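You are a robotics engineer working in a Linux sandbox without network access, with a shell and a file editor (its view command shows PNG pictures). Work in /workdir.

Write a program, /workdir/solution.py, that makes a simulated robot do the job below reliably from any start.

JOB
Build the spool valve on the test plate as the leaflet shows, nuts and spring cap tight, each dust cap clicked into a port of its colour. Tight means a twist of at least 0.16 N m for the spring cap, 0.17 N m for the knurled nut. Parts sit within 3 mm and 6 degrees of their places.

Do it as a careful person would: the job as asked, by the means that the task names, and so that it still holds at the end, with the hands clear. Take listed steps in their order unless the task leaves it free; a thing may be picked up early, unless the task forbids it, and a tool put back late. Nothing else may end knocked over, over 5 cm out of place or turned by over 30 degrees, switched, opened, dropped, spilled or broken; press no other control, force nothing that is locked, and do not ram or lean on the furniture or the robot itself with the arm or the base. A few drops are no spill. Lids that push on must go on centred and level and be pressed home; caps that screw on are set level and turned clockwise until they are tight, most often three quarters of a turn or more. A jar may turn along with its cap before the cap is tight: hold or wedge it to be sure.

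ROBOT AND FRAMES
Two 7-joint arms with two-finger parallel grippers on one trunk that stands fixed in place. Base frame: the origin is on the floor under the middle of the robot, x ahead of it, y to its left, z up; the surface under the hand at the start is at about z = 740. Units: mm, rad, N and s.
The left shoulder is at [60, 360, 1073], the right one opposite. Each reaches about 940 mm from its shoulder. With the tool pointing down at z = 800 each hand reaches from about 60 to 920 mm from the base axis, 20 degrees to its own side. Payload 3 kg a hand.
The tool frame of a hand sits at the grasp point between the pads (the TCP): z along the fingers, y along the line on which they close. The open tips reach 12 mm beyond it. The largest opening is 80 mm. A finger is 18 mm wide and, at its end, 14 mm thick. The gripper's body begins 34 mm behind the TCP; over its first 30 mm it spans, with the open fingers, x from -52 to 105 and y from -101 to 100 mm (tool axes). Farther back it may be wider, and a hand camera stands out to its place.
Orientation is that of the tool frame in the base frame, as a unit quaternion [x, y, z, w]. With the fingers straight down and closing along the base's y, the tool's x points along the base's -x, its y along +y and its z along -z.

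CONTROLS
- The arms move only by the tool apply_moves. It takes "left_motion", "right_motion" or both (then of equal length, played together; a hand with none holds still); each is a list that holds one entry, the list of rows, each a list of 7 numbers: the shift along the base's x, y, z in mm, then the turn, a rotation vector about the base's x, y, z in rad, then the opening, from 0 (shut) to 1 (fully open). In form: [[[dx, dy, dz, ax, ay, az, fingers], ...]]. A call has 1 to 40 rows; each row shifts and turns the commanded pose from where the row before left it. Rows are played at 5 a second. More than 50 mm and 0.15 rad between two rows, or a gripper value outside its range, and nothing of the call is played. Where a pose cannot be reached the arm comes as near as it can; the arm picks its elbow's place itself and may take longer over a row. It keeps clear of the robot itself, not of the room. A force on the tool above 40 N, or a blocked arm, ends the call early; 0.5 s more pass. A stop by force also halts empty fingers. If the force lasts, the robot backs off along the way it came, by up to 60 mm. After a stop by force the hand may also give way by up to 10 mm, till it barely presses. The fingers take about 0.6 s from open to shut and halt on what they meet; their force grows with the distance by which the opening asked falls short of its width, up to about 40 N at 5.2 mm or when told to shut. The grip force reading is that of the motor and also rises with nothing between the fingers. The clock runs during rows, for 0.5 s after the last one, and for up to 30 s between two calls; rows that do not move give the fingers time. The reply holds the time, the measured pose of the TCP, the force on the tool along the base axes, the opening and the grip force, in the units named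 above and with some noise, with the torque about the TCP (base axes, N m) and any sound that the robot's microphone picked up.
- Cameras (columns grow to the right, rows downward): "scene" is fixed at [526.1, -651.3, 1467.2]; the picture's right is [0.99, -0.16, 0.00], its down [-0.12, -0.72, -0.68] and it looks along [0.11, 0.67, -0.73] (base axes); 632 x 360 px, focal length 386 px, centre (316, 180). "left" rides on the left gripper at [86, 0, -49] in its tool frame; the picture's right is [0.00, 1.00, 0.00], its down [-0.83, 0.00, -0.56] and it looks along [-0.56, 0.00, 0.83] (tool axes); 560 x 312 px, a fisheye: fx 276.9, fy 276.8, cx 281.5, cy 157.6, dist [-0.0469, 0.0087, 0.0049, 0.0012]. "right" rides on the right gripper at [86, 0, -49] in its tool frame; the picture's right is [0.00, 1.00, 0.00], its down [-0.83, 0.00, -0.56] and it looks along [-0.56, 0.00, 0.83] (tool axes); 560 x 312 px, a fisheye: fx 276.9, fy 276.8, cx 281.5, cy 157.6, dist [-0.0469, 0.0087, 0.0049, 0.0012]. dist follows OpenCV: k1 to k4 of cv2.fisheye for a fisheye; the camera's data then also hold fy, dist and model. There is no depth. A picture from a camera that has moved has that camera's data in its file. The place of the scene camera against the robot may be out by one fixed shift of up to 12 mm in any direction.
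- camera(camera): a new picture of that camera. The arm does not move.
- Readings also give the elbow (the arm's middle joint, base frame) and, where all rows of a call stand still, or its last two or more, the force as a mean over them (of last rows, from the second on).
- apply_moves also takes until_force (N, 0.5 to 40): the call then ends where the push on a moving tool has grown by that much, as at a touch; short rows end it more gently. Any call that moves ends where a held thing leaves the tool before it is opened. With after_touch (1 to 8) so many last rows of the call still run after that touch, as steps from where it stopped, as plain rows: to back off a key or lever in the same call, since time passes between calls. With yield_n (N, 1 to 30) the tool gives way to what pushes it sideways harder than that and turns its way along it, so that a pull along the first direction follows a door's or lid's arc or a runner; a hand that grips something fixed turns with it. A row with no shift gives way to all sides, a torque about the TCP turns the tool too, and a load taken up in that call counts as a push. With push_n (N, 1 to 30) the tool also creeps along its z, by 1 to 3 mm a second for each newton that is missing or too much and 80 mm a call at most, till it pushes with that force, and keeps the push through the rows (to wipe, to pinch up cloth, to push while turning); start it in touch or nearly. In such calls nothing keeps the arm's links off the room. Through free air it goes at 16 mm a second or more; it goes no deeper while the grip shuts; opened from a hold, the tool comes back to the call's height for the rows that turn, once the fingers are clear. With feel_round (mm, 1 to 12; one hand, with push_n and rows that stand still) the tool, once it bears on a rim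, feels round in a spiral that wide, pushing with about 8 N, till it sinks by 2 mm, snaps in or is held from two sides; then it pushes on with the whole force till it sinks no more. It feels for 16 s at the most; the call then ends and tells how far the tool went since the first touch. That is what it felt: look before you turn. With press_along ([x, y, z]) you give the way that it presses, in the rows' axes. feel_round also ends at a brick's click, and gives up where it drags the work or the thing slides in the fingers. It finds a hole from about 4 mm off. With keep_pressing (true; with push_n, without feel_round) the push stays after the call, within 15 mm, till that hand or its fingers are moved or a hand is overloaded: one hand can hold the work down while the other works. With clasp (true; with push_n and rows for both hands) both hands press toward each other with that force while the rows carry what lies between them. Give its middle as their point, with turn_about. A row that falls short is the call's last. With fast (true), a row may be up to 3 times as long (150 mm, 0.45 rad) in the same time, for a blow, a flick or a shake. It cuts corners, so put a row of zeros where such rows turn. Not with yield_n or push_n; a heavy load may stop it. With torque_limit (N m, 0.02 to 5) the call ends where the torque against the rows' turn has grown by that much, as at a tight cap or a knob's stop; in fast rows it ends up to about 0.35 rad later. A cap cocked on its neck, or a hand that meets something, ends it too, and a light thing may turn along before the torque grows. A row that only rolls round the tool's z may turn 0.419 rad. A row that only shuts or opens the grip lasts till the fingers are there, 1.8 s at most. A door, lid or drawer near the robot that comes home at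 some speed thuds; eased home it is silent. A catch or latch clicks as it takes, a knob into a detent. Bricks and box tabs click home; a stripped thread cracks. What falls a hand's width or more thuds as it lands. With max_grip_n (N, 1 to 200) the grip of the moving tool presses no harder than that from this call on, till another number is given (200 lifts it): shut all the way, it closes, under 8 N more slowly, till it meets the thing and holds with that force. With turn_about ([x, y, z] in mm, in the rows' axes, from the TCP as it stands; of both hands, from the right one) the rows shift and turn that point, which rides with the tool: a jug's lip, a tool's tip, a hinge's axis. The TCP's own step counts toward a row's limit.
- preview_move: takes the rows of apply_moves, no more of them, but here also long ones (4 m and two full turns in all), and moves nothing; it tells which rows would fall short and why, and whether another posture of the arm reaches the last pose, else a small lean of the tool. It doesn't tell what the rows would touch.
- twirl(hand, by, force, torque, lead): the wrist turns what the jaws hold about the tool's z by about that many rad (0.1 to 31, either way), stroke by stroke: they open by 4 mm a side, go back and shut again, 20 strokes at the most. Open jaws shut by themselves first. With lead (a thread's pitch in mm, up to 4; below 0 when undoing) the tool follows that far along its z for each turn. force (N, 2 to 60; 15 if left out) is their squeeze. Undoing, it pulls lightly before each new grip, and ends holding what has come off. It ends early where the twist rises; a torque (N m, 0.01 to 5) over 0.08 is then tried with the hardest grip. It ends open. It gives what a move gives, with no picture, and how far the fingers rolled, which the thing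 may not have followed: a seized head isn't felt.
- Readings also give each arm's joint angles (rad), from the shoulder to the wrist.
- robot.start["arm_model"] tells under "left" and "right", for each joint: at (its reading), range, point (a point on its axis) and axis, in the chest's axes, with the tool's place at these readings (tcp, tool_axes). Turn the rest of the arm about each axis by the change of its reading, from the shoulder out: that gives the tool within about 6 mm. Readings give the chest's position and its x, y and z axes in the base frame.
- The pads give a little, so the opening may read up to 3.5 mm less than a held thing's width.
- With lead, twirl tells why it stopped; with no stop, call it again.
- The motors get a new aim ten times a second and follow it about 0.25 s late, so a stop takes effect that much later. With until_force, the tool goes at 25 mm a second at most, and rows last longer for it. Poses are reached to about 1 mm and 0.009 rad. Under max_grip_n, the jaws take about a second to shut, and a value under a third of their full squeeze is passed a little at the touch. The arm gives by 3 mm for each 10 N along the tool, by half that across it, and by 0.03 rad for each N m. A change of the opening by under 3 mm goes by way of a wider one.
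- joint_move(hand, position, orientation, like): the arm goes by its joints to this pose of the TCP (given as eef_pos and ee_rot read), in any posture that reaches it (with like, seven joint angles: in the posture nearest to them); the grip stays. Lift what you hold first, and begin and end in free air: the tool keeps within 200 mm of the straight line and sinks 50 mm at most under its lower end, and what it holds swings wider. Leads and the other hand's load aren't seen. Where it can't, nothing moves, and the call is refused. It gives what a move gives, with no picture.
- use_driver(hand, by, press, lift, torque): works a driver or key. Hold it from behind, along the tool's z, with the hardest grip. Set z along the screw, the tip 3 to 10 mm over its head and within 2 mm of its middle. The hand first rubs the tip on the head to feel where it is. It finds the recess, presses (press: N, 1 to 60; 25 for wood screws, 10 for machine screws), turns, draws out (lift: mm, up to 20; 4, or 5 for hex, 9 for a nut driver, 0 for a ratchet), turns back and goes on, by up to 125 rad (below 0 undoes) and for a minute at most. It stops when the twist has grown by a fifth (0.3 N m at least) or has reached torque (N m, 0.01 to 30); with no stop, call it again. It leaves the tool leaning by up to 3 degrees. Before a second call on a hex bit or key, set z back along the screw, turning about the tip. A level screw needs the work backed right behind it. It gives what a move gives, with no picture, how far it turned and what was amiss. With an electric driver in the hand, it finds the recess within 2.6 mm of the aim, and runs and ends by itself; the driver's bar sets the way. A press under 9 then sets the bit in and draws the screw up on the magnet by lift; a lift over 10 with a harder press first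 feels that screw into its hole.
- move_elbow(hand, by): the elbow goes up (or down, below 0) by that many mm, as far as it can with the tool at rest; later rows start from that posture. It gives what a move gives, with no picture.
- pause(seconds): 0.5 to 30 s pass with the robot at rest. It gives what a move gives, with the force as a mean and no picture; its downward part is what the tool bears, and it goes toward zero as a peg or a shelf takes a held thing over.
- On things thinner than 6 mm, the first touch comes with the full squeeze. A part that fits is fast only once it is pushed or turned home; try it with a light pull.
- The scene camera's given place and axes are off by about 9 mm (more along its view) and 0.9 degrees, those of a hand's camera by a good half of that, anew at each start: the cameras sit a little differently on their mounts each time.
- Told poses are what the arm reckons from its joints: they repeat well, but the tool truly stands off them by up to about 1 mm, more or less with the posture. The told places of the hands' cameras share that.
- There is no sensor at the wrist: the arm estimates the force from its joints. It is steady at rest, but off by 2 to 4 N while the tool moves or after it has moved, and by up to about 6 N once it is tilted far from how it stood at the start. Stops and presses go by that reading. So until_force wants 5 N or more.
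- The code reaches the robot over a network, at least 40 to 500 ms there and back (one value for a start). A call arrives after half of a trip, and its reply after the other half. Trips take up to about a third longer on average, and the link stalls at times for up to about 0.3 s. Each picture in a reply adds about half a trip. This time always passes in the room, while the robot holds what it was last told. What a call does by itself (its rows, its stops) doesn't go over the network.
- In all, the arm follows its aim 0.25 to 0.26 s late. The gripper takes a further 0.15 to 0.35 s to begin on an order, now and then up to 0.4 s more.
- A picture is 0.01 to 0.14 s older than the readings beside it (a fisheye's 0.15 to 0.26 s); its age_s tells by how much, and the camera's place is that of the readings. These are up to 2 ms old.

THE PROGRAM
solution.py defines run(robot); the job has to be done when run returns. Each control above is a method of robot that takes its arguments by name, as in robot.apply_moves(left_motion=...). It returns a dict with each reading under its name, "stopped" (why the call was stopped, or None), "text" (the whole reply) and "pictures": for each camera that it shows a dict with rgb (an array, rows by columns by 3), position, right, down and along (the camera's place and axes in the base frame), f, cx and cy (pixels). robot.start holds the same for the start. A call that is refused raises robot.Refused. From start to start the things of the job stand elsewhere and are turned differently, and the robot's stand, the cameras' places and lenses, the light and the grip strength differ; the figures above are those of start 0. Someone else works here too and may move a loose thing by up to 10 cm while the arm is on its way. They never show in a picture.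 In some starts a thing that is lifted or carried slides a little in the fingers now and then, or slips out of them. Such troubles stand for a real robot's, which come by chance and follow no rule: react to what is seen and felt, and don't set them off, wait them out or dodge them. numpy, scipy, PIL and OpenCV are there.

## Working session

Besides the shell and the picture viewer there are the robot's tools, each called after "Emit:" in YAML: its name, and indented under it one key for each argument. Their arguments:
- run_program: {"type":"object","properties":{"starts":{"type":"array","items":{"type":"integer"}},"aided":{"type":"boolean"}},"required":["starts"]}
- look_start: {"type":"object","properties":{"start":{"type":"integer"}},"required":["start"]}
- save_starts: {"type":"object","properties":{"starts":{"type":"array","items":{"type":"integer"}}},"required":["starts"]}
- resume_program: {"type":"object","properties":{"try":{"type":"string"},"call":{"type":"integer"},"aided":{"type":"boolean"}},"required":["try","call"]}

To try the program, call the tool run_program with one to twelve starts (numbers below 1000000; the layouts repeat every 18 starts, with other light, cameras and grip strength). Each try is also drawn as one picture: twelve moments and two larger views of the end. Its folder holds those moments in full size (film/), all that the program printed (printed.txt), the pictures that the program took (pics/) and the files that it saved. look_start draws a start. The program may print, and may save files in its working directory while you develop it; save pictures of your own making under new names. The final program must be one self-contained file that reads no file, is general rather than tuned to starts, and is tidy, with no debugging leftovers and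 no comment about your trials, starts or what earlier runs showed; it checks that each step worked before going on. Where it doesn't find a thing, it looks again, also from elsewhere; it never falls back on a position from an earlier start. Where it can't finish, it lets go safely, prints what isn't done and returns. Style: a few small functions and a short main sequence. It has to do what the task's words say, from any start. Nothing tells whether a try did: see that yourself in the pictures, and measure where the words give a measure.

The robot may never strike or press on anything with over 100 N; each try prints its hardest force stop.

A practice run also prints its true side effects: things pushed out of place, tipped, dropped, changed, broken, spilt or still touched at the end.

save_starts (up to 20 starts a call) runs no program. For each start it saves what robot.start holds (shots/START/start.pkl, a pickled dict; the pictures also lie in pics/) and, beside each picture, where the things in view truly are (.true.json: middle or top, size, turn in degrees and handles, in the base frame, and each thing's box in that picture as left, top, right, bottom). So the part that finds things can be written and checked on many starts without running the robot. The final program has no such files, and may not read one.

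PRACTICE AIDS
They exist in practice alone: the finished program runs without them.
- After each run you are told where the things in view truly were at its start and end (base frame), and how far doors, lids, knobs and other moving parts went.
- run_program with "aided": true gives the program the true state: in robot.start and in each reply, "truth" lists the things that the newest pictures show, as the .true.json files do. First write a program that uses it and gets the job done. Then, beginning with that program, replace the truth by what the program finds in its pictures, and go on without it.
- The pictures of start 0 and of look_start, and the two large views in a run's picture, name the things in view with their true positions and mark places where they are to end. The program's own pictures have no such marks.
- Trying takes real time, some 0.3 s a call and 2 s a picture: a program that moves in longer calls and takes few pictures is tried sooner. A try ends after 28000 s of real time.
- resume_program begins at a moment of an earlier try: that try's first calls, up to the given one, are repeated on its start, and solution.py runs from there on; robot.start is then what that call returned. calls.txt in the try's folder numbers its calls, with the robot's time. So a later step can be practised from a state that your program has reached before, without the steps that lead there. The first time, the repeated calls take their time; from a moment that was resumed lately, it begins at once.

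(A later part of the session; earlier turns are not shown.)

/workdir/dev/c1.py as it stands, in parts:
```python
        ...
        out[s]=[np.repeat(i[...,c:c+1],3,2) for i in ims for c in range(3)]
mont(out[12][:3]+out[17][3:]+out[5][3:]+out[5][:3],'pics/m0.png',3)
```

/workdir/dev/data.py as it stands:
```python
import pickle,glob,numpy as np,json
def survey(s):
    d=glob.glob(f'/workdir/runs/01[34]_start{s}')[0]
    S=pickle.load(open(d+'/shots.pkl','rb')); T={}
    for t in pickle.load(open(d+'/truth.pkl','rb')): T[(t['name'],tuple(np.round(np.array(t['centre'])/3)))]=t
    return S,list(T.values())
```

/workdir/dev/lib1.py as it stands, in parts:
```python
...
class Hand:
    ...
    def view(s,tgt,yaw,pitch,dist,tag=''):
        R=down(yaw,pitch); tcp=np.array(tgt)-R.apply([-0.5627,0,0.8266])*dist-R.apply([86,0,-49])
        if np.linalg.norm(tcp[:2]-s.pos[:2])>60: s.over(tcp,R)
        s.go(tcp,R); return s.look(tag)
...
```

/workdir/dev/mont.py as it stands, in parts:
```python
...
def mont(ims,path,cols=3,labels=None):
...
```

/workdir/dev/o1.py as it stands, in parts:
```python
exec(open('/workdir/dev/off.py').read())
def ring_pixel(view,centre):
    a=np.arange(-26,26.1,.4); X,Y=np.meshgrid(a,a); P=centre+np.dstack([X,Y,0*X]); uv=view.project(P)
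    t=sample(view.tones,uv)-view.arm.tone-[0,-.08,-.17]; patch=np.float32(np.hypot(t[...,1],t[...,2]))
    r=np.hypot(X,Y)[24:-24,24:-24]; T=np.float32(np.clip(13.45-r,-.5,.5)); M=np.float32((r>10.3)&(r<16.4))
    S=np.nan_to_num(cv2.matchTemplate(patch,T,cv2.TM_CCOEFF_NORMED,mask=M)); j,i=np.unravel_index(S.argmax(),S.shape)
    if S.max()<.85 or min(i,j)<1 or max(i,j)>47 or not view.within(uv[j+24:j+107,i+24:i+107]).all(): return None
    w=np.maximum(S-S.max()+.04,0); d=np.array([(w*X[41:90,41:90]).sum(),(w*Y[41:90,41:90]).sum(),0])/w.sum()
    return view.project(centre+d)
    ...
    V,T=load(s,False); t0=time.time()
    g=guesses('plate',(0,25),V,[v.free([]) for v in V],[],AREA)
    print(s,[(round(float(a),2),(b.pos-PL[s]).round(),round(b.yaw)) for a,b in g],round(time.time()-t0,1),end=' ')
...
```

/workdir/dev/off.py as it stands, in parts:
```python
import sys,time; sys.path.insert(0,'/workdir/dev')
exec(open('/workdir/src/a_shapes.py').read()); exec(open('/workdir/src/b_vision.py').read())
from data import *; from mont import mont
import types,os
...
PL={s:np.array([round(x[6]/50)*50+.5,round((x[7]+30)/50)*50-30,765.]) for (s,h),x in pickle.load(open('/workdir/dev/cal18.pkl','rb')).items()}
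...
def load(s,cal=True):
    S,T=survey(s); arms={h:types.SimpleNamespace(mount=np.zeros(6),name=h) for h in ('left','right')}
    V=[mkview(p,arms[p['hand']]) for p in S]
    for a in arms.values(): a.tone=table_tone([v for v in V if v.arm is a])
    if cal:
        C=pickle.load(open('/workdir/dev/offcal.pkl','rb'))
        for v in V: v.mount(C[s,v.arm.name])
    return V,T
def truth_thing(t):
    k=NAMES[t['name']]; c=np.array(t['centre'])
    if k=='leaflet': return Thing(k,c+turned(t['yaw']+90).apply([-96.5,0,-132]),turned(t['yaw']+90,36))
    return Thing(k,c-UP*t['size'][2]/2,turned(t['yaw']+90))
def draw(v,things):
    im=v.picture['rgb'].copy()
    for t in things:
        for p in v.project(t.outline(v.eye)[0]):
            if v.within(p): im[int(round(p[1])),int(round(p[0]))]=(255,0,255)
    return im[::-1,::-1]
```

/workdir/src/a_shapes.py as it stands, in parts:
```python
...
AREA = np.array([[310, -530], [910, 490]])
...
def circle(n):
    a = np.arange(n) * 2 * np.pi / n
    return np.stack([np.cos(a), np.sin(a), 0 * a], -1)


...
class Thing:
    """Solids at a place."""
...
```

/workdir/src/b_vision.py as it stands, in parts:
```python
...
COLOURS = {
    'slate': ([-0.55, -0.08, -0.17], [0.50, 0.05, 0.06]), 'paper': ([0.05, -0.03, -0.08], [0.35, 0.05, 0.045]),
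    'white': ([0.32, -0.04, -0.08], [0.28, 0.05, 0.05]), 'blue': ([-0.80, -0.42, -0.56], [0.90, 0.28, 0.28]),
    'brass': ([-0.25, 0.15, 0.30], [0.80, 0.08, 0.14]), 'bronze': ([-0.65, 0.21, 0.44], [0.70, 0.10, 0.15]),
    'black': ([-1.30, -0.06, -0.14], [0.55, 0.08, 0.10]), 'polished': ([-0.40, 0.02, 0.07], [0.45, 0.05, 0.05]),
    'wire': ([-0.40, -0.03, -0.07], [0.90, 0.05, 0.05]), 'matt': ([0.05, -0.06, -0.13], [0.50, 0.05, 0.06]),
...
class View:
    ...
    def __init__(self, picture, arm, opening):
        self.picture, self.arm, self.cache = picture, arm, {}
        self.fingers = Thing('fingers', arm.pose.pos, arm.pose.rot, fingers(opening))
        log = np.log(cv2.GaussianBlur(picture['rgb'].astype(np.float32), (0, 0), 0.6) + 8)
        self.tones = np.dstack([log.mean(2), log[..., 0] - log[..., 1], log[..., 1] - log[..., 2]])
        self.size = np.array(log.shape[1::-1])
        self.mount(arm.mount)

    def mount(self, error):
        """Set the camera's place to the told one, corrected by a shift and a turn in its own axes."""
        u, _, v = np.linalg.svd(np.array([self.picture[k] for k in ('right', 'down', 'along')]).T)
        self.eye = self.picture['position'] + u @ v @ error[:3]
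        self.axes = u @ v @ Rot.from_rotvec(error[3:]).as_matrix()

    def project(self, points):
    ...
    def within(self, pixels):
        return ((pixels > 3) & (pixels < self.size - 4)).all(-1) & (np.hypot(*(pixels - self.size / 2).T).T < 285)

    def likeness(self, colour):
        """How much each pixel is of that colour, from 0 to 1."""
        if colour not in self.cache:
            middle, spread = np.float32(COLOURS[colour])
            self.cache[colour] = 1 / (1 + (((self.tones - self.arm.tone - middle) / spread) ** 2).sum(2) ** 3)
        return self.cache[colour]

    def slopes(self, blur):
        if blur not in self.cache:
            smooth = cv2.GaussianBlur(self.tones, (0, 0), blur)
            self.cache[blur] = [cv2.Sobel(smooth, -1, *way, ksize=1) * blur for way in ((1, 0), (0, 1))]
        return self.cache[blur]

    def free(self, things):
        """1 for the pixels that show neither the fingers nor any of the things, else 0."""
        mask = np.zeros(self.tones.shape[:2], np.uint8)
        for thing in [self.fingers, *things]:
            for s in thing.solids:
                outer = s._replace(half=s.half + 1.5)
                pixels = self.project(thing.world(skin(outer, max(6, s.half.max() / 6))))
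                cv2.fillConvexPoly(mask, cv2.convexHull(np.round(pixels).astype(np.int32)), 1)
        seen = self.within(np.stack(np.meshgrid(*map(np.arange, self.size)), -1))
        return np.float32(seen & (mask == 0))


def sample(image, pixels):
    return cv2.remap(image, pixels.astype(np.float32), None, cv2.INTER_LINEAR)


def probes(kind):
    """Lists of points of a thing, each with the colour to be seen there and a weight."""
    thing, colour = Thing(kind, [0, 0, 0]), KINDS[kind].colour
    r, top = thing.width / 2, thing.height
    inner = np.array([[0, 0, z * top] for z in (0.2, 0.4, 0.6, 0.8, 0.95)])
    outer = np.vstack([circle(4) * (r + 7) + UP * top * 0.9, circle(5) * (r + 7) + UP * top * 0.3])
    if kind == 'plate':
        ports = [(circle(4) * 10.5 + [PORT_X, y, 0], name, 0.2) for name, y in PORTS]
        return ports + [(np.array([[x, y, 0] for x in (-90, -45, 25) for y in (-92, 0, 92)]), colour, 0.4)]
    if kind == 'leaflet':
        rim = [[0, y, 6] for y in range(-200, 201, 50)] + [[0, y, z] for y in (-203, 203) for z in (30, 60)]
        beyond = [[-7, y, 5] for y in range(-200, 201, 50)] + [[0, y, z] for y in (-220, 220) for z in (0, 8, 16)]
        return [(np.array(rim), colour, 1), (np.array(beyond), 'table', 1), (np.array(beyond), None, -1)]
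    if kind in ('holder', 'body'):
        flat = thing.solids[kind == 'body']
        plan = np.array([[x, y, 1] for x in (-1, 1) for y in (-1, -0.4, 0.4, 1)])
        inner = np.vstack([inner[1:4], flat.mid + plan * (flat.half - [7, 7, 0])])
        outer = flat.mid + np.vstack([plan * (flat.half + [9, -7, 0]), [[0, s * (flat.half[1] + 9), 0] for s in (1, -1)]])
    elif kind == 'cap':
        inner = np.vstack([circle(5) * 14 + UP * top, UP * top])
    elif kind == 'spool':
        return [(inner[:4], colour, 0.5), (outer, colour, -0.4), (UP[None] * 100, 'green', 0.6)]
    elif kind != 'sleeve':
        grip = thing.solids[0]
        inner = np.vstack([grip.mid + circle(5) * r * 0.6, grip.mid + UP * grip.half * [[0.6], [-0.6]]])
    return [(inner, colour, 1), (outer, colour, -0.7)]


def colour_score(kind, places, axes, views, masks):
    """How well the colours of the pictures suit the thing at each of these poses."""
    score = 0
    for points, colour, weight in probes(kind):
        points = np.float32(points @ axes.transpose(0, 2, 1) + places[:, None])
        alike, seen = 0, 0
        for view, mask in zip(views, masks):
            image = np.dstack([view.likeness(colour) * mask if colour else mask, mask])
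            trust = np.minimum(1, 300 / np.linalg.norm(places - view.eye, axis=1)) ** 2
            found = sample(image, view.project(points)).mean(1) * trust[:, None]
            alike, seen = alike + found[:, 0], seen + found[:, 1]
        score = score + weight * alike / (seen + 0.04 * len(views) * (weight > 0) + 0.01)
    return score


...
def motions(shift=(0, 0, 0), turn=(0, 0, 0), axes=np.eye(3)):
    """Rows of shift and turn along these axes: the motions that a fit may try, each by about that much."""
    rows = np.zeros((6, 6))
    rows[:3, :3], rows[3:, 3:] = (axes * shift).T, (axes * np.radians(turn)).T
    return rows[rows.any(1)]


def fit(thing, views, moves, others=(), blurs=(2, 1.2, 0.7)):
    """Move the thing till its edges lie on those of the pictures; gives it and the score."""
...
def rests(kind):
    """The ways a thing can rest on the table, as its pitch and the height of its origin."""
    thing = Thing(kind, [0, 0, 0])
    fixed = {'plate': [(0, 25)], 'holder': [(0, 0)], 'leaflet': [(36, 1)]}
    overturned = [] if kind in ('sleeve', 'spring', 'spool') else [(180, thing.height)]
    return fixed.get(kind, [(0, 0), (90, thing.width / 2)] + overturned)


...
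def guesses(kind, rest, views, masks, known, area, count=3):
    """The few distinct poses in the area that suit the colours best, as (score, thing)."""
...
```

```bash
cd /workdir; python3 - <<'EOF'
s=open('dev/o1.py').read()
a=s.index('def ring_pixel'); b=s.index('C={}')
s=s[:a]+'''def ring_pixel(view, centre):
    """Where the middle of the port's ring that lies near this point is in the picture, or None."""
    steps = np.arange(-70, 71) / 2
    grid = np.dstack([*np.meshgrid(steps, steps), np.zeros((141, 141))])
    tones = sample(view.tones, view.project(centre + grid)) - view.arm.tone - COLOURS['slate'][0]
    radius = np.linalg.norm(grid[33:-33, 33:-33], axis=2)[4:-4, 4:-4]
    match = cv2.matchTemplate(np.float32(np.hypot(tones[..., 1], tones[..., 2])), np.float32(np.clip(13.45 - radius, -1, 1)),
                              cv2.TM_CCOEFF_NORMED, mask=np.float32(np.abs(radius - 13.45) < 3))
    match = np.nan_to_num(match, posinf=0)
    weights = np.maximum(match - match.max() + 0.04, 0)
    centre = centre + np.tensordot(weights, grid[33:-33, 33:-33], 2) / weights.sum()
    if match.max() > 0.85 and view.within(view.project(centre + 16 * circle(8))).all():
        return view.project(centre)
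    return None
'''+s[b:]
s=s.replace("g=guesses('plate',(0,25),V,[v.free([]) for v in V],[],AREA)","g=[]")
open('dev/o1.py','w').write(s)
EOF
python3 dev/o1.py
cat > dev/o2.py <<'EOF'
exec(open('/workdir/dev/off.py').read())
ORDER=['leaflet','holder','body','sleeve','red','green','yellow','yellow','cap','spool','nut','nut','seat','spring']
def job(s):
    V,T=load(s); TT=[truth_thing(t) for t in T]; known=[Thing('plate',PL[s])]; masks=[v.free(known) for v in V]; out=f'{s}: '; t0=time.time()
    for k in ORDER:
        g=guesses(k,rests(k)[0],V,masks,known,AREA if k!='leaflet' else AREA+[[350,0],[150,0]])
        t=g[0][1]; near=sorted(V,key=lambda v:np.linalg.norm(v.eye-t.middle)+1000*(not v.within(v.project(t.middle))))[:5]
        t,e=fit(t,near,motions([2,2,0],[0,0,2*(k in('leaflet','holder','body'))]),known)
        tr=min([q for q in TT if q.kind==k],key=lambda q:np.linalg.norm(q.pos-t.pos)); err=np.linalg.norm((tr.pos-t.pos)[:2])
        alt=max([a for a,b in g if min(np.linalg.norm(b.pos-q.pos) for q in TT if q.kind==k)>20]+[0])
        out+=f"{k[:4]} {g[0][0]:.2f}/{alt:.2f} e{e:.2f} {err:.0f}{'!!!' if err>5 else ''}; "
        known.append(t); masks=[m*v.free([t]) for m,v in zip(masks,V)]
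    return out+f'{time.time()-t0:.0f}s'
from multiprocessing import Pool
cv2.setNumThreads(1)
with Pool(2) as P:
    for o in P.imap(job,range(18)): print(o)
EOF
OMP_NUM_THREADS=1 python3 dev/o2.py
```

```text
0 [] 0.0 15 0.09 17 0.09 
1 [] 0.0 18 0.21 13 0.06 
2 [] 0.0 16 0.09 19 0.08 
3 [] 0.0 18 0.23 15 0.11 
4 [] 0.0 18 0.12 22 0.14 
5 [] 0.0 21 0.12 18 0.35 
6 [] 0.0 19 0.15 19 0.29 
7 [] 0.0 15 0.12 24 0.19 
8 [] 0.0 24 0.17 8 0.03 
9 [] 0.0 18 0.26 15 0.06 
10 [] 0.0 21 0.19 15 0.11 
11 [] 0.0 16 0.13 17 0.12 
12 [] 0.0 14 0.14 23 0.14 
13 [] 0.0 12 0.38 21 0.11 
14 [] 0.0 15 0.22 19 0.14 
15 [] 0.0 10 0.05 18 0.16 
16 [] 0.0 19 0.21 16 0.12 
17 [] 0.0 14 0.06 19 0.23 
0: leaf 0.18/0.18 e0.24 107!!!; hold 0.87/0.69 e0.51 0; body 0.61/0.37 e0.58 1; slee 0.57/0.14 e0.62 1; red 0.83/0.02 e0.70 0; gree 0.81/0.21 e0.70 1; yell 0.76/0.18 e0.66 0; yell 0.66/0.18 e0.69 0; cap 0.83/0.30 e0.30 2; spoo 0.80/0.20 e0.44 0; nut 0.67/0.13 e0.60 1; nut 0.64/0.12 e0.60 1; seat 0.74/0.07 e0.66 1; spri 0.52/0.47 e0.42 0; 11s
1: leaf 0.49/0.18 e0.38 4; hold 0.88/0.69 e0.49 1; body 0.59/0.45 e0.55 1; slee 0.59/0.30 e0.61 1; red 0.83/0.00 e0.69 1; gree 0.75/0.10 e0.68 0; yell 0.75/0.04 e0.64 1; yell 0.75/0.04 e0.68 0; cap 0.82/0.28 e0.32 0; spoo 0.76/0.08 e0.38 1; nut 0.61/0.04 e0.60 0; nut 0.57/0.05 e0.59 0; seat 0.77/0.12 e0.62 1; spri 0.53/0.51 e0.43 2; 10s
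2: leaf 0.44/0.16 e0.37 4; hold 0.87/0.00 e0.50 1; body 0.68/0.50 e0.58 1; slee 0.60/0.12 e0.63 1; red 0.85/0.00 e0.68 1; gree 0.74/0.12 e0.68 1; yell 0.75/0.00 e0.69 1; yell 0.71/0.03 e0.65 1; cap 0.83/0.20 e0.32 1; spoo 0.76/0.00 e0.40 1; nut 0.69/0.00 e0.59 1; nut 0.62/0.00 e0.58 1; seat 0.68/0.06 e0.58 1; spri 0.46/0.46 e0.38 1; 11s
3: leaf 0.28/0.08 e0.35 14!!!; hold 0.88/0.69 e0.48 1; body 0.62/0.46 e0.58 1; slee 0.60/0.00 e0.64 0; red 0.74/0.00 e0.70 0; gree 0.67/0.12 e0.71 1; yell 0.79/0.00 e0.65 1; yell 0.68/0.11 e0.68 0; cap 0.78/0.22 e0.28 1; spoo 0.75/0.10 e0.45 1; nut 0.67/0.00 e0.58 1; nut 0.61/0.00 e0.59 1; seat 0.76/0.10 e0.66 1; spri 0.54/0.54 e0.25 462!!!; 10s
4: leaf 0.28/0.09 e0.37 5!!!; hold 0.89/0.70 e0.46 0; body 0.67/0.38 e0.58 1; slee 0.56/0.21 e0.57 1; red 0.72/0.14 e0.71 1; gree 0.71/0.11 e0.69 0; yell 0.81/0.04 e0.67 0; yell 0.77/0.04 e0.65 0; cap 0.80/0.35 e0.28 1; spoo 0.72/0.14 e0.43 1; nut 0.67/0.00 e0.57 1; nut 0.66/0.00 e0.58 1; seat 0.80/0.06 e0.59 2; spri 0.60/0.40 e0.39 1; 10s
5: leaf 0.31/0.06 e0.38 6!!!; hold 0.88/0.70 e0.45 1; body 0.60/0.00 e0.58 1; slee 0.56/0.29 e0.63 2; red 0.77/0.00 e0.70 1; gree 0.80/0.12 e0.69 1; yell 0.77/0.04 e0.63 1; yell 0.75/0.04 e0.67 1; cap 0.75/0.37 e0.39 1; spoo 0.79/0.00 e0.42 2; nut 0.58/0.01 e0.59 2; nut 0.56/0.01 e0.57 2; seat 0.77/0.06 e0.64 1; spri 0.49/0.38 e0.42 1; 10s
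6: leaf 0.43/0.15 e0.40 6!!!; hold 0.88/0.70 e0.44 1; body 0.58/0.29 e0.59 1; slee 0.48/0.47 e0.61 2; red 0.60/0.00 e0.54 1; gree 0.76/0.18 e0.66 0; yell 0.75/0.04 e0.66 1; yell 0.62/0.04 e0.68 0; cap 0.82/0.34 e0.32 1; spoo 0.73/0.14 e0.43 1; nut 0.65/0.00 e0.56 1; nut 0.63/0.01 e0.56 1; seat 0.77/0.06 e0.63 1; spri 0.63/0.41 e0.42 1; 10s
7: leaf 0.37/0.13 e0.26 8!!!; hold 0.88/0.70 e0.45 1; body 0.61/0.40 e0.56 1; slee 0.52/0.20 e0.60 1; red 0.75/0.00 e0.68 0; gree 0.71/0.16 e0.69 0; yell 0.77/0.00 e0.64 0; yell 0.69/0.00 e0.68 1; cap 0.83/0.41 e0.28 0; spoo 0.75/0.12 e0.41 0; nut 0.72/0.00 e0.56 1; nut 0.60/0.00 e0.58 0; seat 0.70/0.03 e0.61 0; spri 0.55/0.45 e0.43 1; 10s
8: leaf 0.33/0.06 e0.45 4; hold 0.86/0.68 e0.51 1; body 0.60/0.00 e0.57 1; slee 0.55/0.11 e0.60 1; red 0.81/0.00 e0.70 1; gree 0.73/0.17 e0.70 0; yell 0.77/0.04 e0.66 1; yell 0.63/0.04 e0.68 0; cap 0.79/0.52 e0.37 1; spoo 0.77/0.15 e0.40 1; nut 0.65/0.01 e0.60 1; nut 0.60/0.01 e0.58 0; seat 0.72/0.24 e0.59 1; spri 0.62/0.39 e0.43 0; 9s
9: leaf 0.42/0.16 e0.40 3; hold 0.87/0.69 e0.46 0; body 0.56/0.46 e0.56 1; slee 0.61/0.19 e0.59 1; red 0.77/0.00 e0.68 0; gree 0.72/0.09 e0.70 1; yell 0.83/0.04 e0.63 0; yell 0.73/0.04 e0.65 1; cap 0.65/0.23 e0.34 0; spoo 0.71/0.00 e0.40 1; nut 0.70/0.01 e0.55 1; nut 0.63/0.01 e0.57 0; seat 0.80/0.08 e0.60 0; spri 0.57/0.50 e0.43 1; 9s
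10: leaf 0.23/0.07 e0.43 5; hold 0.88/0.68 e0.46 1; body 0.63/0.00 e0.54 0; slee 0.48/0.00 e0.55 0; red 0.74/0.00 e0.69 1; gree 0.80/0.11 e0.66 1; yell 0.75/0.03 e0.66 1; yell 0.71/0.04 e0.67 0; cap 0.79/0.37 e0.36 1; spoo 0.79/0.19 e0.38 1; nut 0.70/0.00 e0.58 1; nut 0.48/0.00 e0.59 1; seat 0.76/0.07 e0.58 2; spri 0.60/0.45 e0.37 2; 9s
11: leaf 0.57/0.27 e0.30 7!!!; hold 0.88/0.70 e0.50 0; body 0.66/0.49 e0.55 1; slee 0.55/0.12 e0.53 1; red 0.75/0.00 e0.69 0; gree 0.73/0.06 e0.70 0; yell 0.83/0.05 e0.67 0; yell 0.71/0.04 e0.66 0; cap 0.72/0.29 e0.34 1; spoo 0.76/0.11 e0.40 0; nut 0.62/0.11 e0.58 1; nut 0.53/0.00 e0.55 1; seat 0.77/0.10 e0.65 0; spri 0.63/0.58 e0.39 2; 9s
12: leaf 0.30/0.10 e0.35 5!!!; hold 0.86/0.00 e0.47 0; body 0.61/0.46 e0.57 1; slee 0.60/0.18 e0.64 1; red 0.81/0.02 e0.67 0; gree 0.65/0.11 e0.69 0; yell 0.80/0.00 e0.62 0; yell 0.63/0.05 e0.68 1; cap 0.83/0.36 e0.30 0; spoo 0.75/0.10 e0.39 1; nut 0.60/0.00 e0.57 1; nut 0.59/0.00 e0.58 1; seat 0.70/0.02 e0.61 1; spri 0.50/0.24 e0.41 0; 8s
13: leaf 0.04/0.04 e0.18 203!!!; hold 0.30/0.30 e0.14 400!!!; body 0.63/0.00 e0.57 0; slee 0.62/0.29 e0.61 1; red 0.82/0.00 e0.68 1; gree 0.41/0.15 e0.71 1; yell 0.80/0.04 e0.65 0; yell 0.24/0.04 e0.54 0; cap 0.49/0.49 e0.09 599!!!; spoo 0.76/0.10 e0.42 2; nut 0.67/0.00 e0.58 1; nut 0.21/0.00 e0.59 0; seat 0.74/0.25 e0.62 3; spri 0.51/0.49 e0.38 4; 8s
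14: leaf 0.42/0.16 e0.36 3; hold 0.87/0.69 e0.48 1; body 0.64/0.00 e0.56 1; slee 0.59/0.18 e0.61 1; red 0.80/0.00 e0.69 1; gree 0.78/0.13 e0.68 1; yell 0.81/0.04 e0.65 1; yell 0.69/0.04 e0.67 1; cap 0.83/0.27 e0.31 1; spoo 0.76/0.00 e0.38 1; nut 0.67/0.00 e0.57 2; nut 0.61/0.01 e0.58 0; seat 0.78/0.05 e0.58 1; spri 0.58/0.41 e0.34 3; 9s
15: leaf 0.06/0.06 e0.15 299!!!; hold 0.57/0.57 e0.21 43!!!; body 0.61/0.49 e0.62 1; slee 0.60/0.18 e0.65 0; red 0.76/0.00 e0.71 1; gree 0.68/0.18 e0.69 0; yell 0.77/0.04 e0.66 1; yell 0.04/0.04 e0.44 104!!!; cap 0.50/0.50 e0.13 844!!!; spoo 0.75/0.00 e0.49 0; nut 0.67/0.00 e0.61 0; nut 0.54/0.00 e0.56 0; seat 0.76/0.20 e0.65 0; spri 0.50/0.46 e0.45 0; 9s
16: leaf 0.39/0.12 e0.35 5!!!; hold 0.88/0.70 e0.48 1; body 0.58/0.50 e0.58 2; slee 0.57/0.20 e0.61 2; red 0.76/0.03 e0.71 1; gree 0.81/0.13 e0.68 1; yell 0.64/0.05 e0.67 0; yell 0.61/0.04 e0.67 0; cap 0.73/0.39 e0.33 1; spoo 0.79/0.06 e0.45 1; nut 0.66/0.00 e0.59 0; nut 0.65/0.00 e0.59 1; seat 0.80/0.02 e0.61 1; spri 0.62/0.40 e0.39 1; 10s
17: leaf 0.52/0.00 e0.34 8!!!; hold 0.86/0.70 e0.53 1; body 0.61/0.00 e0.56 1; slee 0.55/0.13 e0.62 1; red 0.77/0.00 e0.72 1; gree 0.81/0.12 e0.69 1; yell 0.75/0.00 e0.68 1; yell 0.66/0.18 e0.70 1; cap 0.64/0.22 e0.33 1; spoo 0.73/0.08 e0.39 0; nut 0.64/0.00 e0.60 1; nut 0.58/0.00 e0.60 1; seat 0.62/0.12 e0.61 1; spri 0.60/0.48 e0.39 1; 9s
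```

```bash
cd /workdir; python3 - <<'EOF'
s=open('src/b_vision.py').read()
s=s.replace("""        rim = [[0, y, 6] for y in range(-200, 201, 50)] + [[0, y, z] for y in (-203, 203) for z in (30, 60)]
        beyond = [[-7, y, 5] for y in range(-200, 201, 50)] + [[0, y, z] for y in (-220, 220) for z in (0, 8, 16)]
        return [(np.array(rim), colour, 1), (np.array(beyond), 'table', 1), (np.array(beyond), None, -1)]
""","""        sheet = np.array([[0, y, z] for y in (-200, -170, -60, 60, 170, 200) for z in (7, 35)])
        front = np.array([[-0.8 * d, y, 0.6 * -d] for y in (-180, -60, 60, 180) for d in (8, 35)])
        ends = np.array([[0, y, z] for y in (-250, -222, 222, 250) for z in (5, 20)])
        return [(sheet, colour, 1), (front, colour, -1), (ends, colour, -1)]
""")
s=s.replace("view.likeness(colour) * mask if colour else mask, mask","view.likeness(colour) * mask, mask")
s=s.replace("seen + 0.04 * len(views) * (weight > 0) + 0.01","seen + (0.12 if weight > 0 else 0.01)")
s=s.replace("""            self.cache[colour] = 1 / (1 + (((self.tones - self.arm.tone - middle) / spread) ** 2).sum(2) ** 3)
""","""            alike = 1 / (1 + (((self.tones - self.arm.tone - middle) / spread) ** 2).sum(2) ** 3)
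            if colour == 'wire':
                rough = cv2.GaussianBlur(np.hypot(*self.slopes(0.7))[..., 0], (0, 0), 2)
                alike *= np.minimum(1, rough / 0.08)
            self.cache[colour] = alike
""")
s=s.replace("""        seen = self.within(np.stack(np.meshgrid(*map(np.arange, self.size)), -1))
        return np.float32(seen & (mask == 0))""","""        return np.float32(self.lens & (mask == 0))""")
s=s.replace("""        self.mount(arm.mount)
""","""        self.lens = self.within(np.stack(np.meshgrid(*map(np.arange, self.size)), -1))
        self.mount(arm.mount)
""",1)
s+='''

def nearest_views(thing, views, count=5):
    showing = [v for v in views if v.within(v.project(thing.middle))]
    return sorted(showing, key=lambda v: np.linalg.norm(v.eye - thing.middle))[:count]


def around(point, radius):
    return point[:2] + np.array([[-radius], [radius]])


def find(kind, views, known, area):
    """The thing of this kind in the area that the known things do not account for, or None."""
    masks, best, best_score = [v.free(known) for v in views], None, 0
    for rest in rests(kind):
        options = guesses(kind, rest, views, masks, known, around(best.middle, 45) if best_score > 0.8 else area)
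        for colour, guess in options:
            if colour > max(0.25, 0.7 * options[0][0]):
                turn = 5 if rest[0] == 90 else 2 * (not guess.solids[0].round)
                thing, edges = fit(guess, nearest_views(guess, views), motions([2, 2, 0], [0, 0, turn]), known)
                score = colour + edges - 0.03 * (rest[0] > 45)
                trace('   option', kind, rest[0], thing.pos, round(thing.yaw), round(colour, 2), round(edges, 2))  #dev
                if score > max(best_score, 0.55):
                    best, best_score = thing, score
    return best


def ring_pixel(view, centre):
    """Where the middle of the port's ring that lies near this point is in the picture, or None."""
    steps = np.arange(-70, 71) / 2
    grid = np.dstack([*np.meshgrid(steps, steps), np.zeros((141, 141))])
    tones = sample(view.tones, view.project(centre + grid)) - view.arm.tone - COLOURS['slate'][0]
    outside = np.float32(np.linalg.norm(grid[37:-37, 37:-37], axis=2) - 13.45)
    match = cv2.matchTemplate(np.float32(np.hypot(tones[..., 1], tones[..., 2])), np.clip(-outside, -1, 1),
                              cv2.TM_CCOEFF_NORMED, mask=np.float32(np.abs(outside) < 3))
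    match = np.nan_to_num(match, posinf=0)
    weights = np.maximum(match - match.max() + 0.04, 0)
    centre = centre + np.tensordot(weights, grid[33:-33, 33:-33], 2) / weights.sum()
    if match.max() > 0.85 and view.within(view.project(centre + 16 * circle(8))).all():
        return view.project(centre)
    return None
'''
open('src/b_vision.py','w').write(s)
s=open('dev/off.py').read()
s=s.replace("from data import *","def trace(*a): pass\nfrom data import *")
open('dev/off.py','w').write(s)
EOF
cat > dev/o3.py <<'EOF'
exec(open('/workdir/dev/off.py').read())
ORDER=['leaflet','holder','body','sleeve','red','green','yellow','yellow','cap','spool','nut','nut','seat','spring']
def job(s):
    global trace
    V,T=load(s); TT=[truth_thing(t) for t in T]; known=[Thing('plate',PL[s])]; out=f'{s}: '; t0=time.time()
    for k in ORDER:
        O=[]; trace=lambda *a: O.append(a)
        t=find(k,V,known,AREA if k!='leaflet' else AREA+[[350,0],[150,0]])
        if t is None: out+=k+' NONE!!!; '; continue
        tr=min([q for q in TT if q.kind==k],key=lambda q:np.linalg.norm(q.pos-t.pos)); err=np.linalg.norm((tr.middle-t.middle)[:2])
        O.sort(key=lambda o:-o[5]-o[6]); alt=[o for o in O if o[2]!=O[0][2] or min(np.linalg.norm((o[3]-q.pos)[:2]) for q in TT if q.kind==k)>20]
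        if err>4 or O[0][2]>45 or k in('leaflet','spring') or (alt and alt[0][5]+alt[0][6]>O[0][5]+O[0][6]-.1):
            out+=f"{k[:4]}{O[0][2] or ''} {O[0][5]:.2f}+{O[0][6]:.2f}"+(f"/({alt[0][2]}){alt[0][5]:.2f}+{alt[0][6]:.2f}" if alt else '')+f" {err:.0f}{'!!!' if err>5 else ''}; "
        known.append(t)
    return out+f'{time.time()-t0:.0f}s'
from multiprocessing import Pool
cv2.setNumThreads(1)
with Pool(2) as P:
    for o in P.imap(job,range(18)): print(o)
EOF
OMP_NUM_THREADS=1 python3 dev/o3.py
```

```text
0: leaf36 0.74+0.53 9!!!; hold 0.77+0.33/(0)0.77+0.33 30!!!; spri 0.61+0.42/(0)0.66+0.29 0; 21s
1: leaf36 0.73+0.45/(36)0.57+0.46 4; spri 0.59+0.43/(0)0.58+0.30 2; 20s
2: leaf36 0.65+0.42 4; spri 0.58+0.41/(0)0.58+0.41 132!!!; 22s
3: leaf36 0.71+0.44 14!!!; spri90 0.77+0.47/(90)0.77+0.47 425!!!; 22s
4: leaf36 0.70+0.00 5!!!; spri 0.66+0.39/(0)0.68+0.31 1; 22s
5: leaf36 0.66+0.00 5!!!; spri 0.63+0.42/(90)0.58+0.36 1; 20s
6: leaf36 0.56+0.23/(36)0.56+0.23 124!!!; spri 0.66+0.50/(0)0.66+0.50 394!!!; 24s
7: leaf36 0.71+0.00/(36)0.56+0.00 4; spri 0.66+0.43/(0)0.57+0.32 1; 23s
8: leaf36 0.69+0.48 11!!!; spri 0.67+0.43/(0)0.61+0.34 1; 22s
9: leaf36 0.74+0.42 8!!!; spri 0.63+0.43/(0)0.49+0.38 1; 23s
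10: leaf36 0.69+0.56 4; spri 0.68+0.37/(0)0.56+0.46 2; 21s
11: leaf36 0.75+0.36/(36)0.54+0.20 11!!!; spri90 0.75+0.45/(90)0.75+0.45 509!!!; 20s
12: leaf36 0.69+0.00/(36)0.49+0.18 2; hold 0.75+0.30/(0)0.75+0.30 30!!!; yell 0.80+0.68/(90)0.80+0.59 1; spri 0.56+0.41/(0)0.64+0.31 0; 20s
13: leaf36 0.72+0.42 4; yell90 0.77+0.62/(0)0.81+0.57 1; spri90 0.59+0.45/(90)0.59+0.45 149!!!; 20s
14: leaf36 0.53+0.31/(36)0.53+0.31 144!!!; spri 0.66+0.37/(0)0.61+0.35 0; 21s
15: leaf36 0.60+0.22/(36)0.60+0.22 348!!!; yellow NONE!!!; cap90 0.79+0.11/(90)0.79+0.11 831!!!; spri 0.58+0.45/(90)0.53+0.30 1; 21s
16: leaf36 0.68+0.00 2; spri 0.70+0.39/(0)0.65+0.35 1; 21s
17: leaf36 0.75+0.40/(36)0.54+0.15 6!!!; spri 0.67+0.38/(90)0.56+0.43 2; 21s
```

```bash
cd /workdir; cat > dev/o4.py <<'EOF'
exec(open('/workdir/dev/off.py').read())
ims=[]
for s,k in ((15,5),(15,11),(6,3),(3,10),(11,11),(0,3)):
    V,T=load(s); TT=[truth_thing(t) for t in T]; v=V[k]; lf=[t for t in TT if t.kind=='leaflet'][0]
    ims.append(draw(v,[lf])); m=v.free([t for t in TT if t.kind!='spring']+[Thing('plate',PL[s])])
    ims.append(np.repeat((v.likeness('paper')*255).astype(np.uint8)[::-1,::-1,None],3,2))
    ims.append(np.dstack([v.likeness('wire')*255*m,v.likeness('wire')*255*m,100*(1-m)]).astype(np.uint8)[::-1,::-1])
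mont(ims,'pics/m0.png',3)
EOF
python3 dev/o4.py
```

```text
(no output)
```

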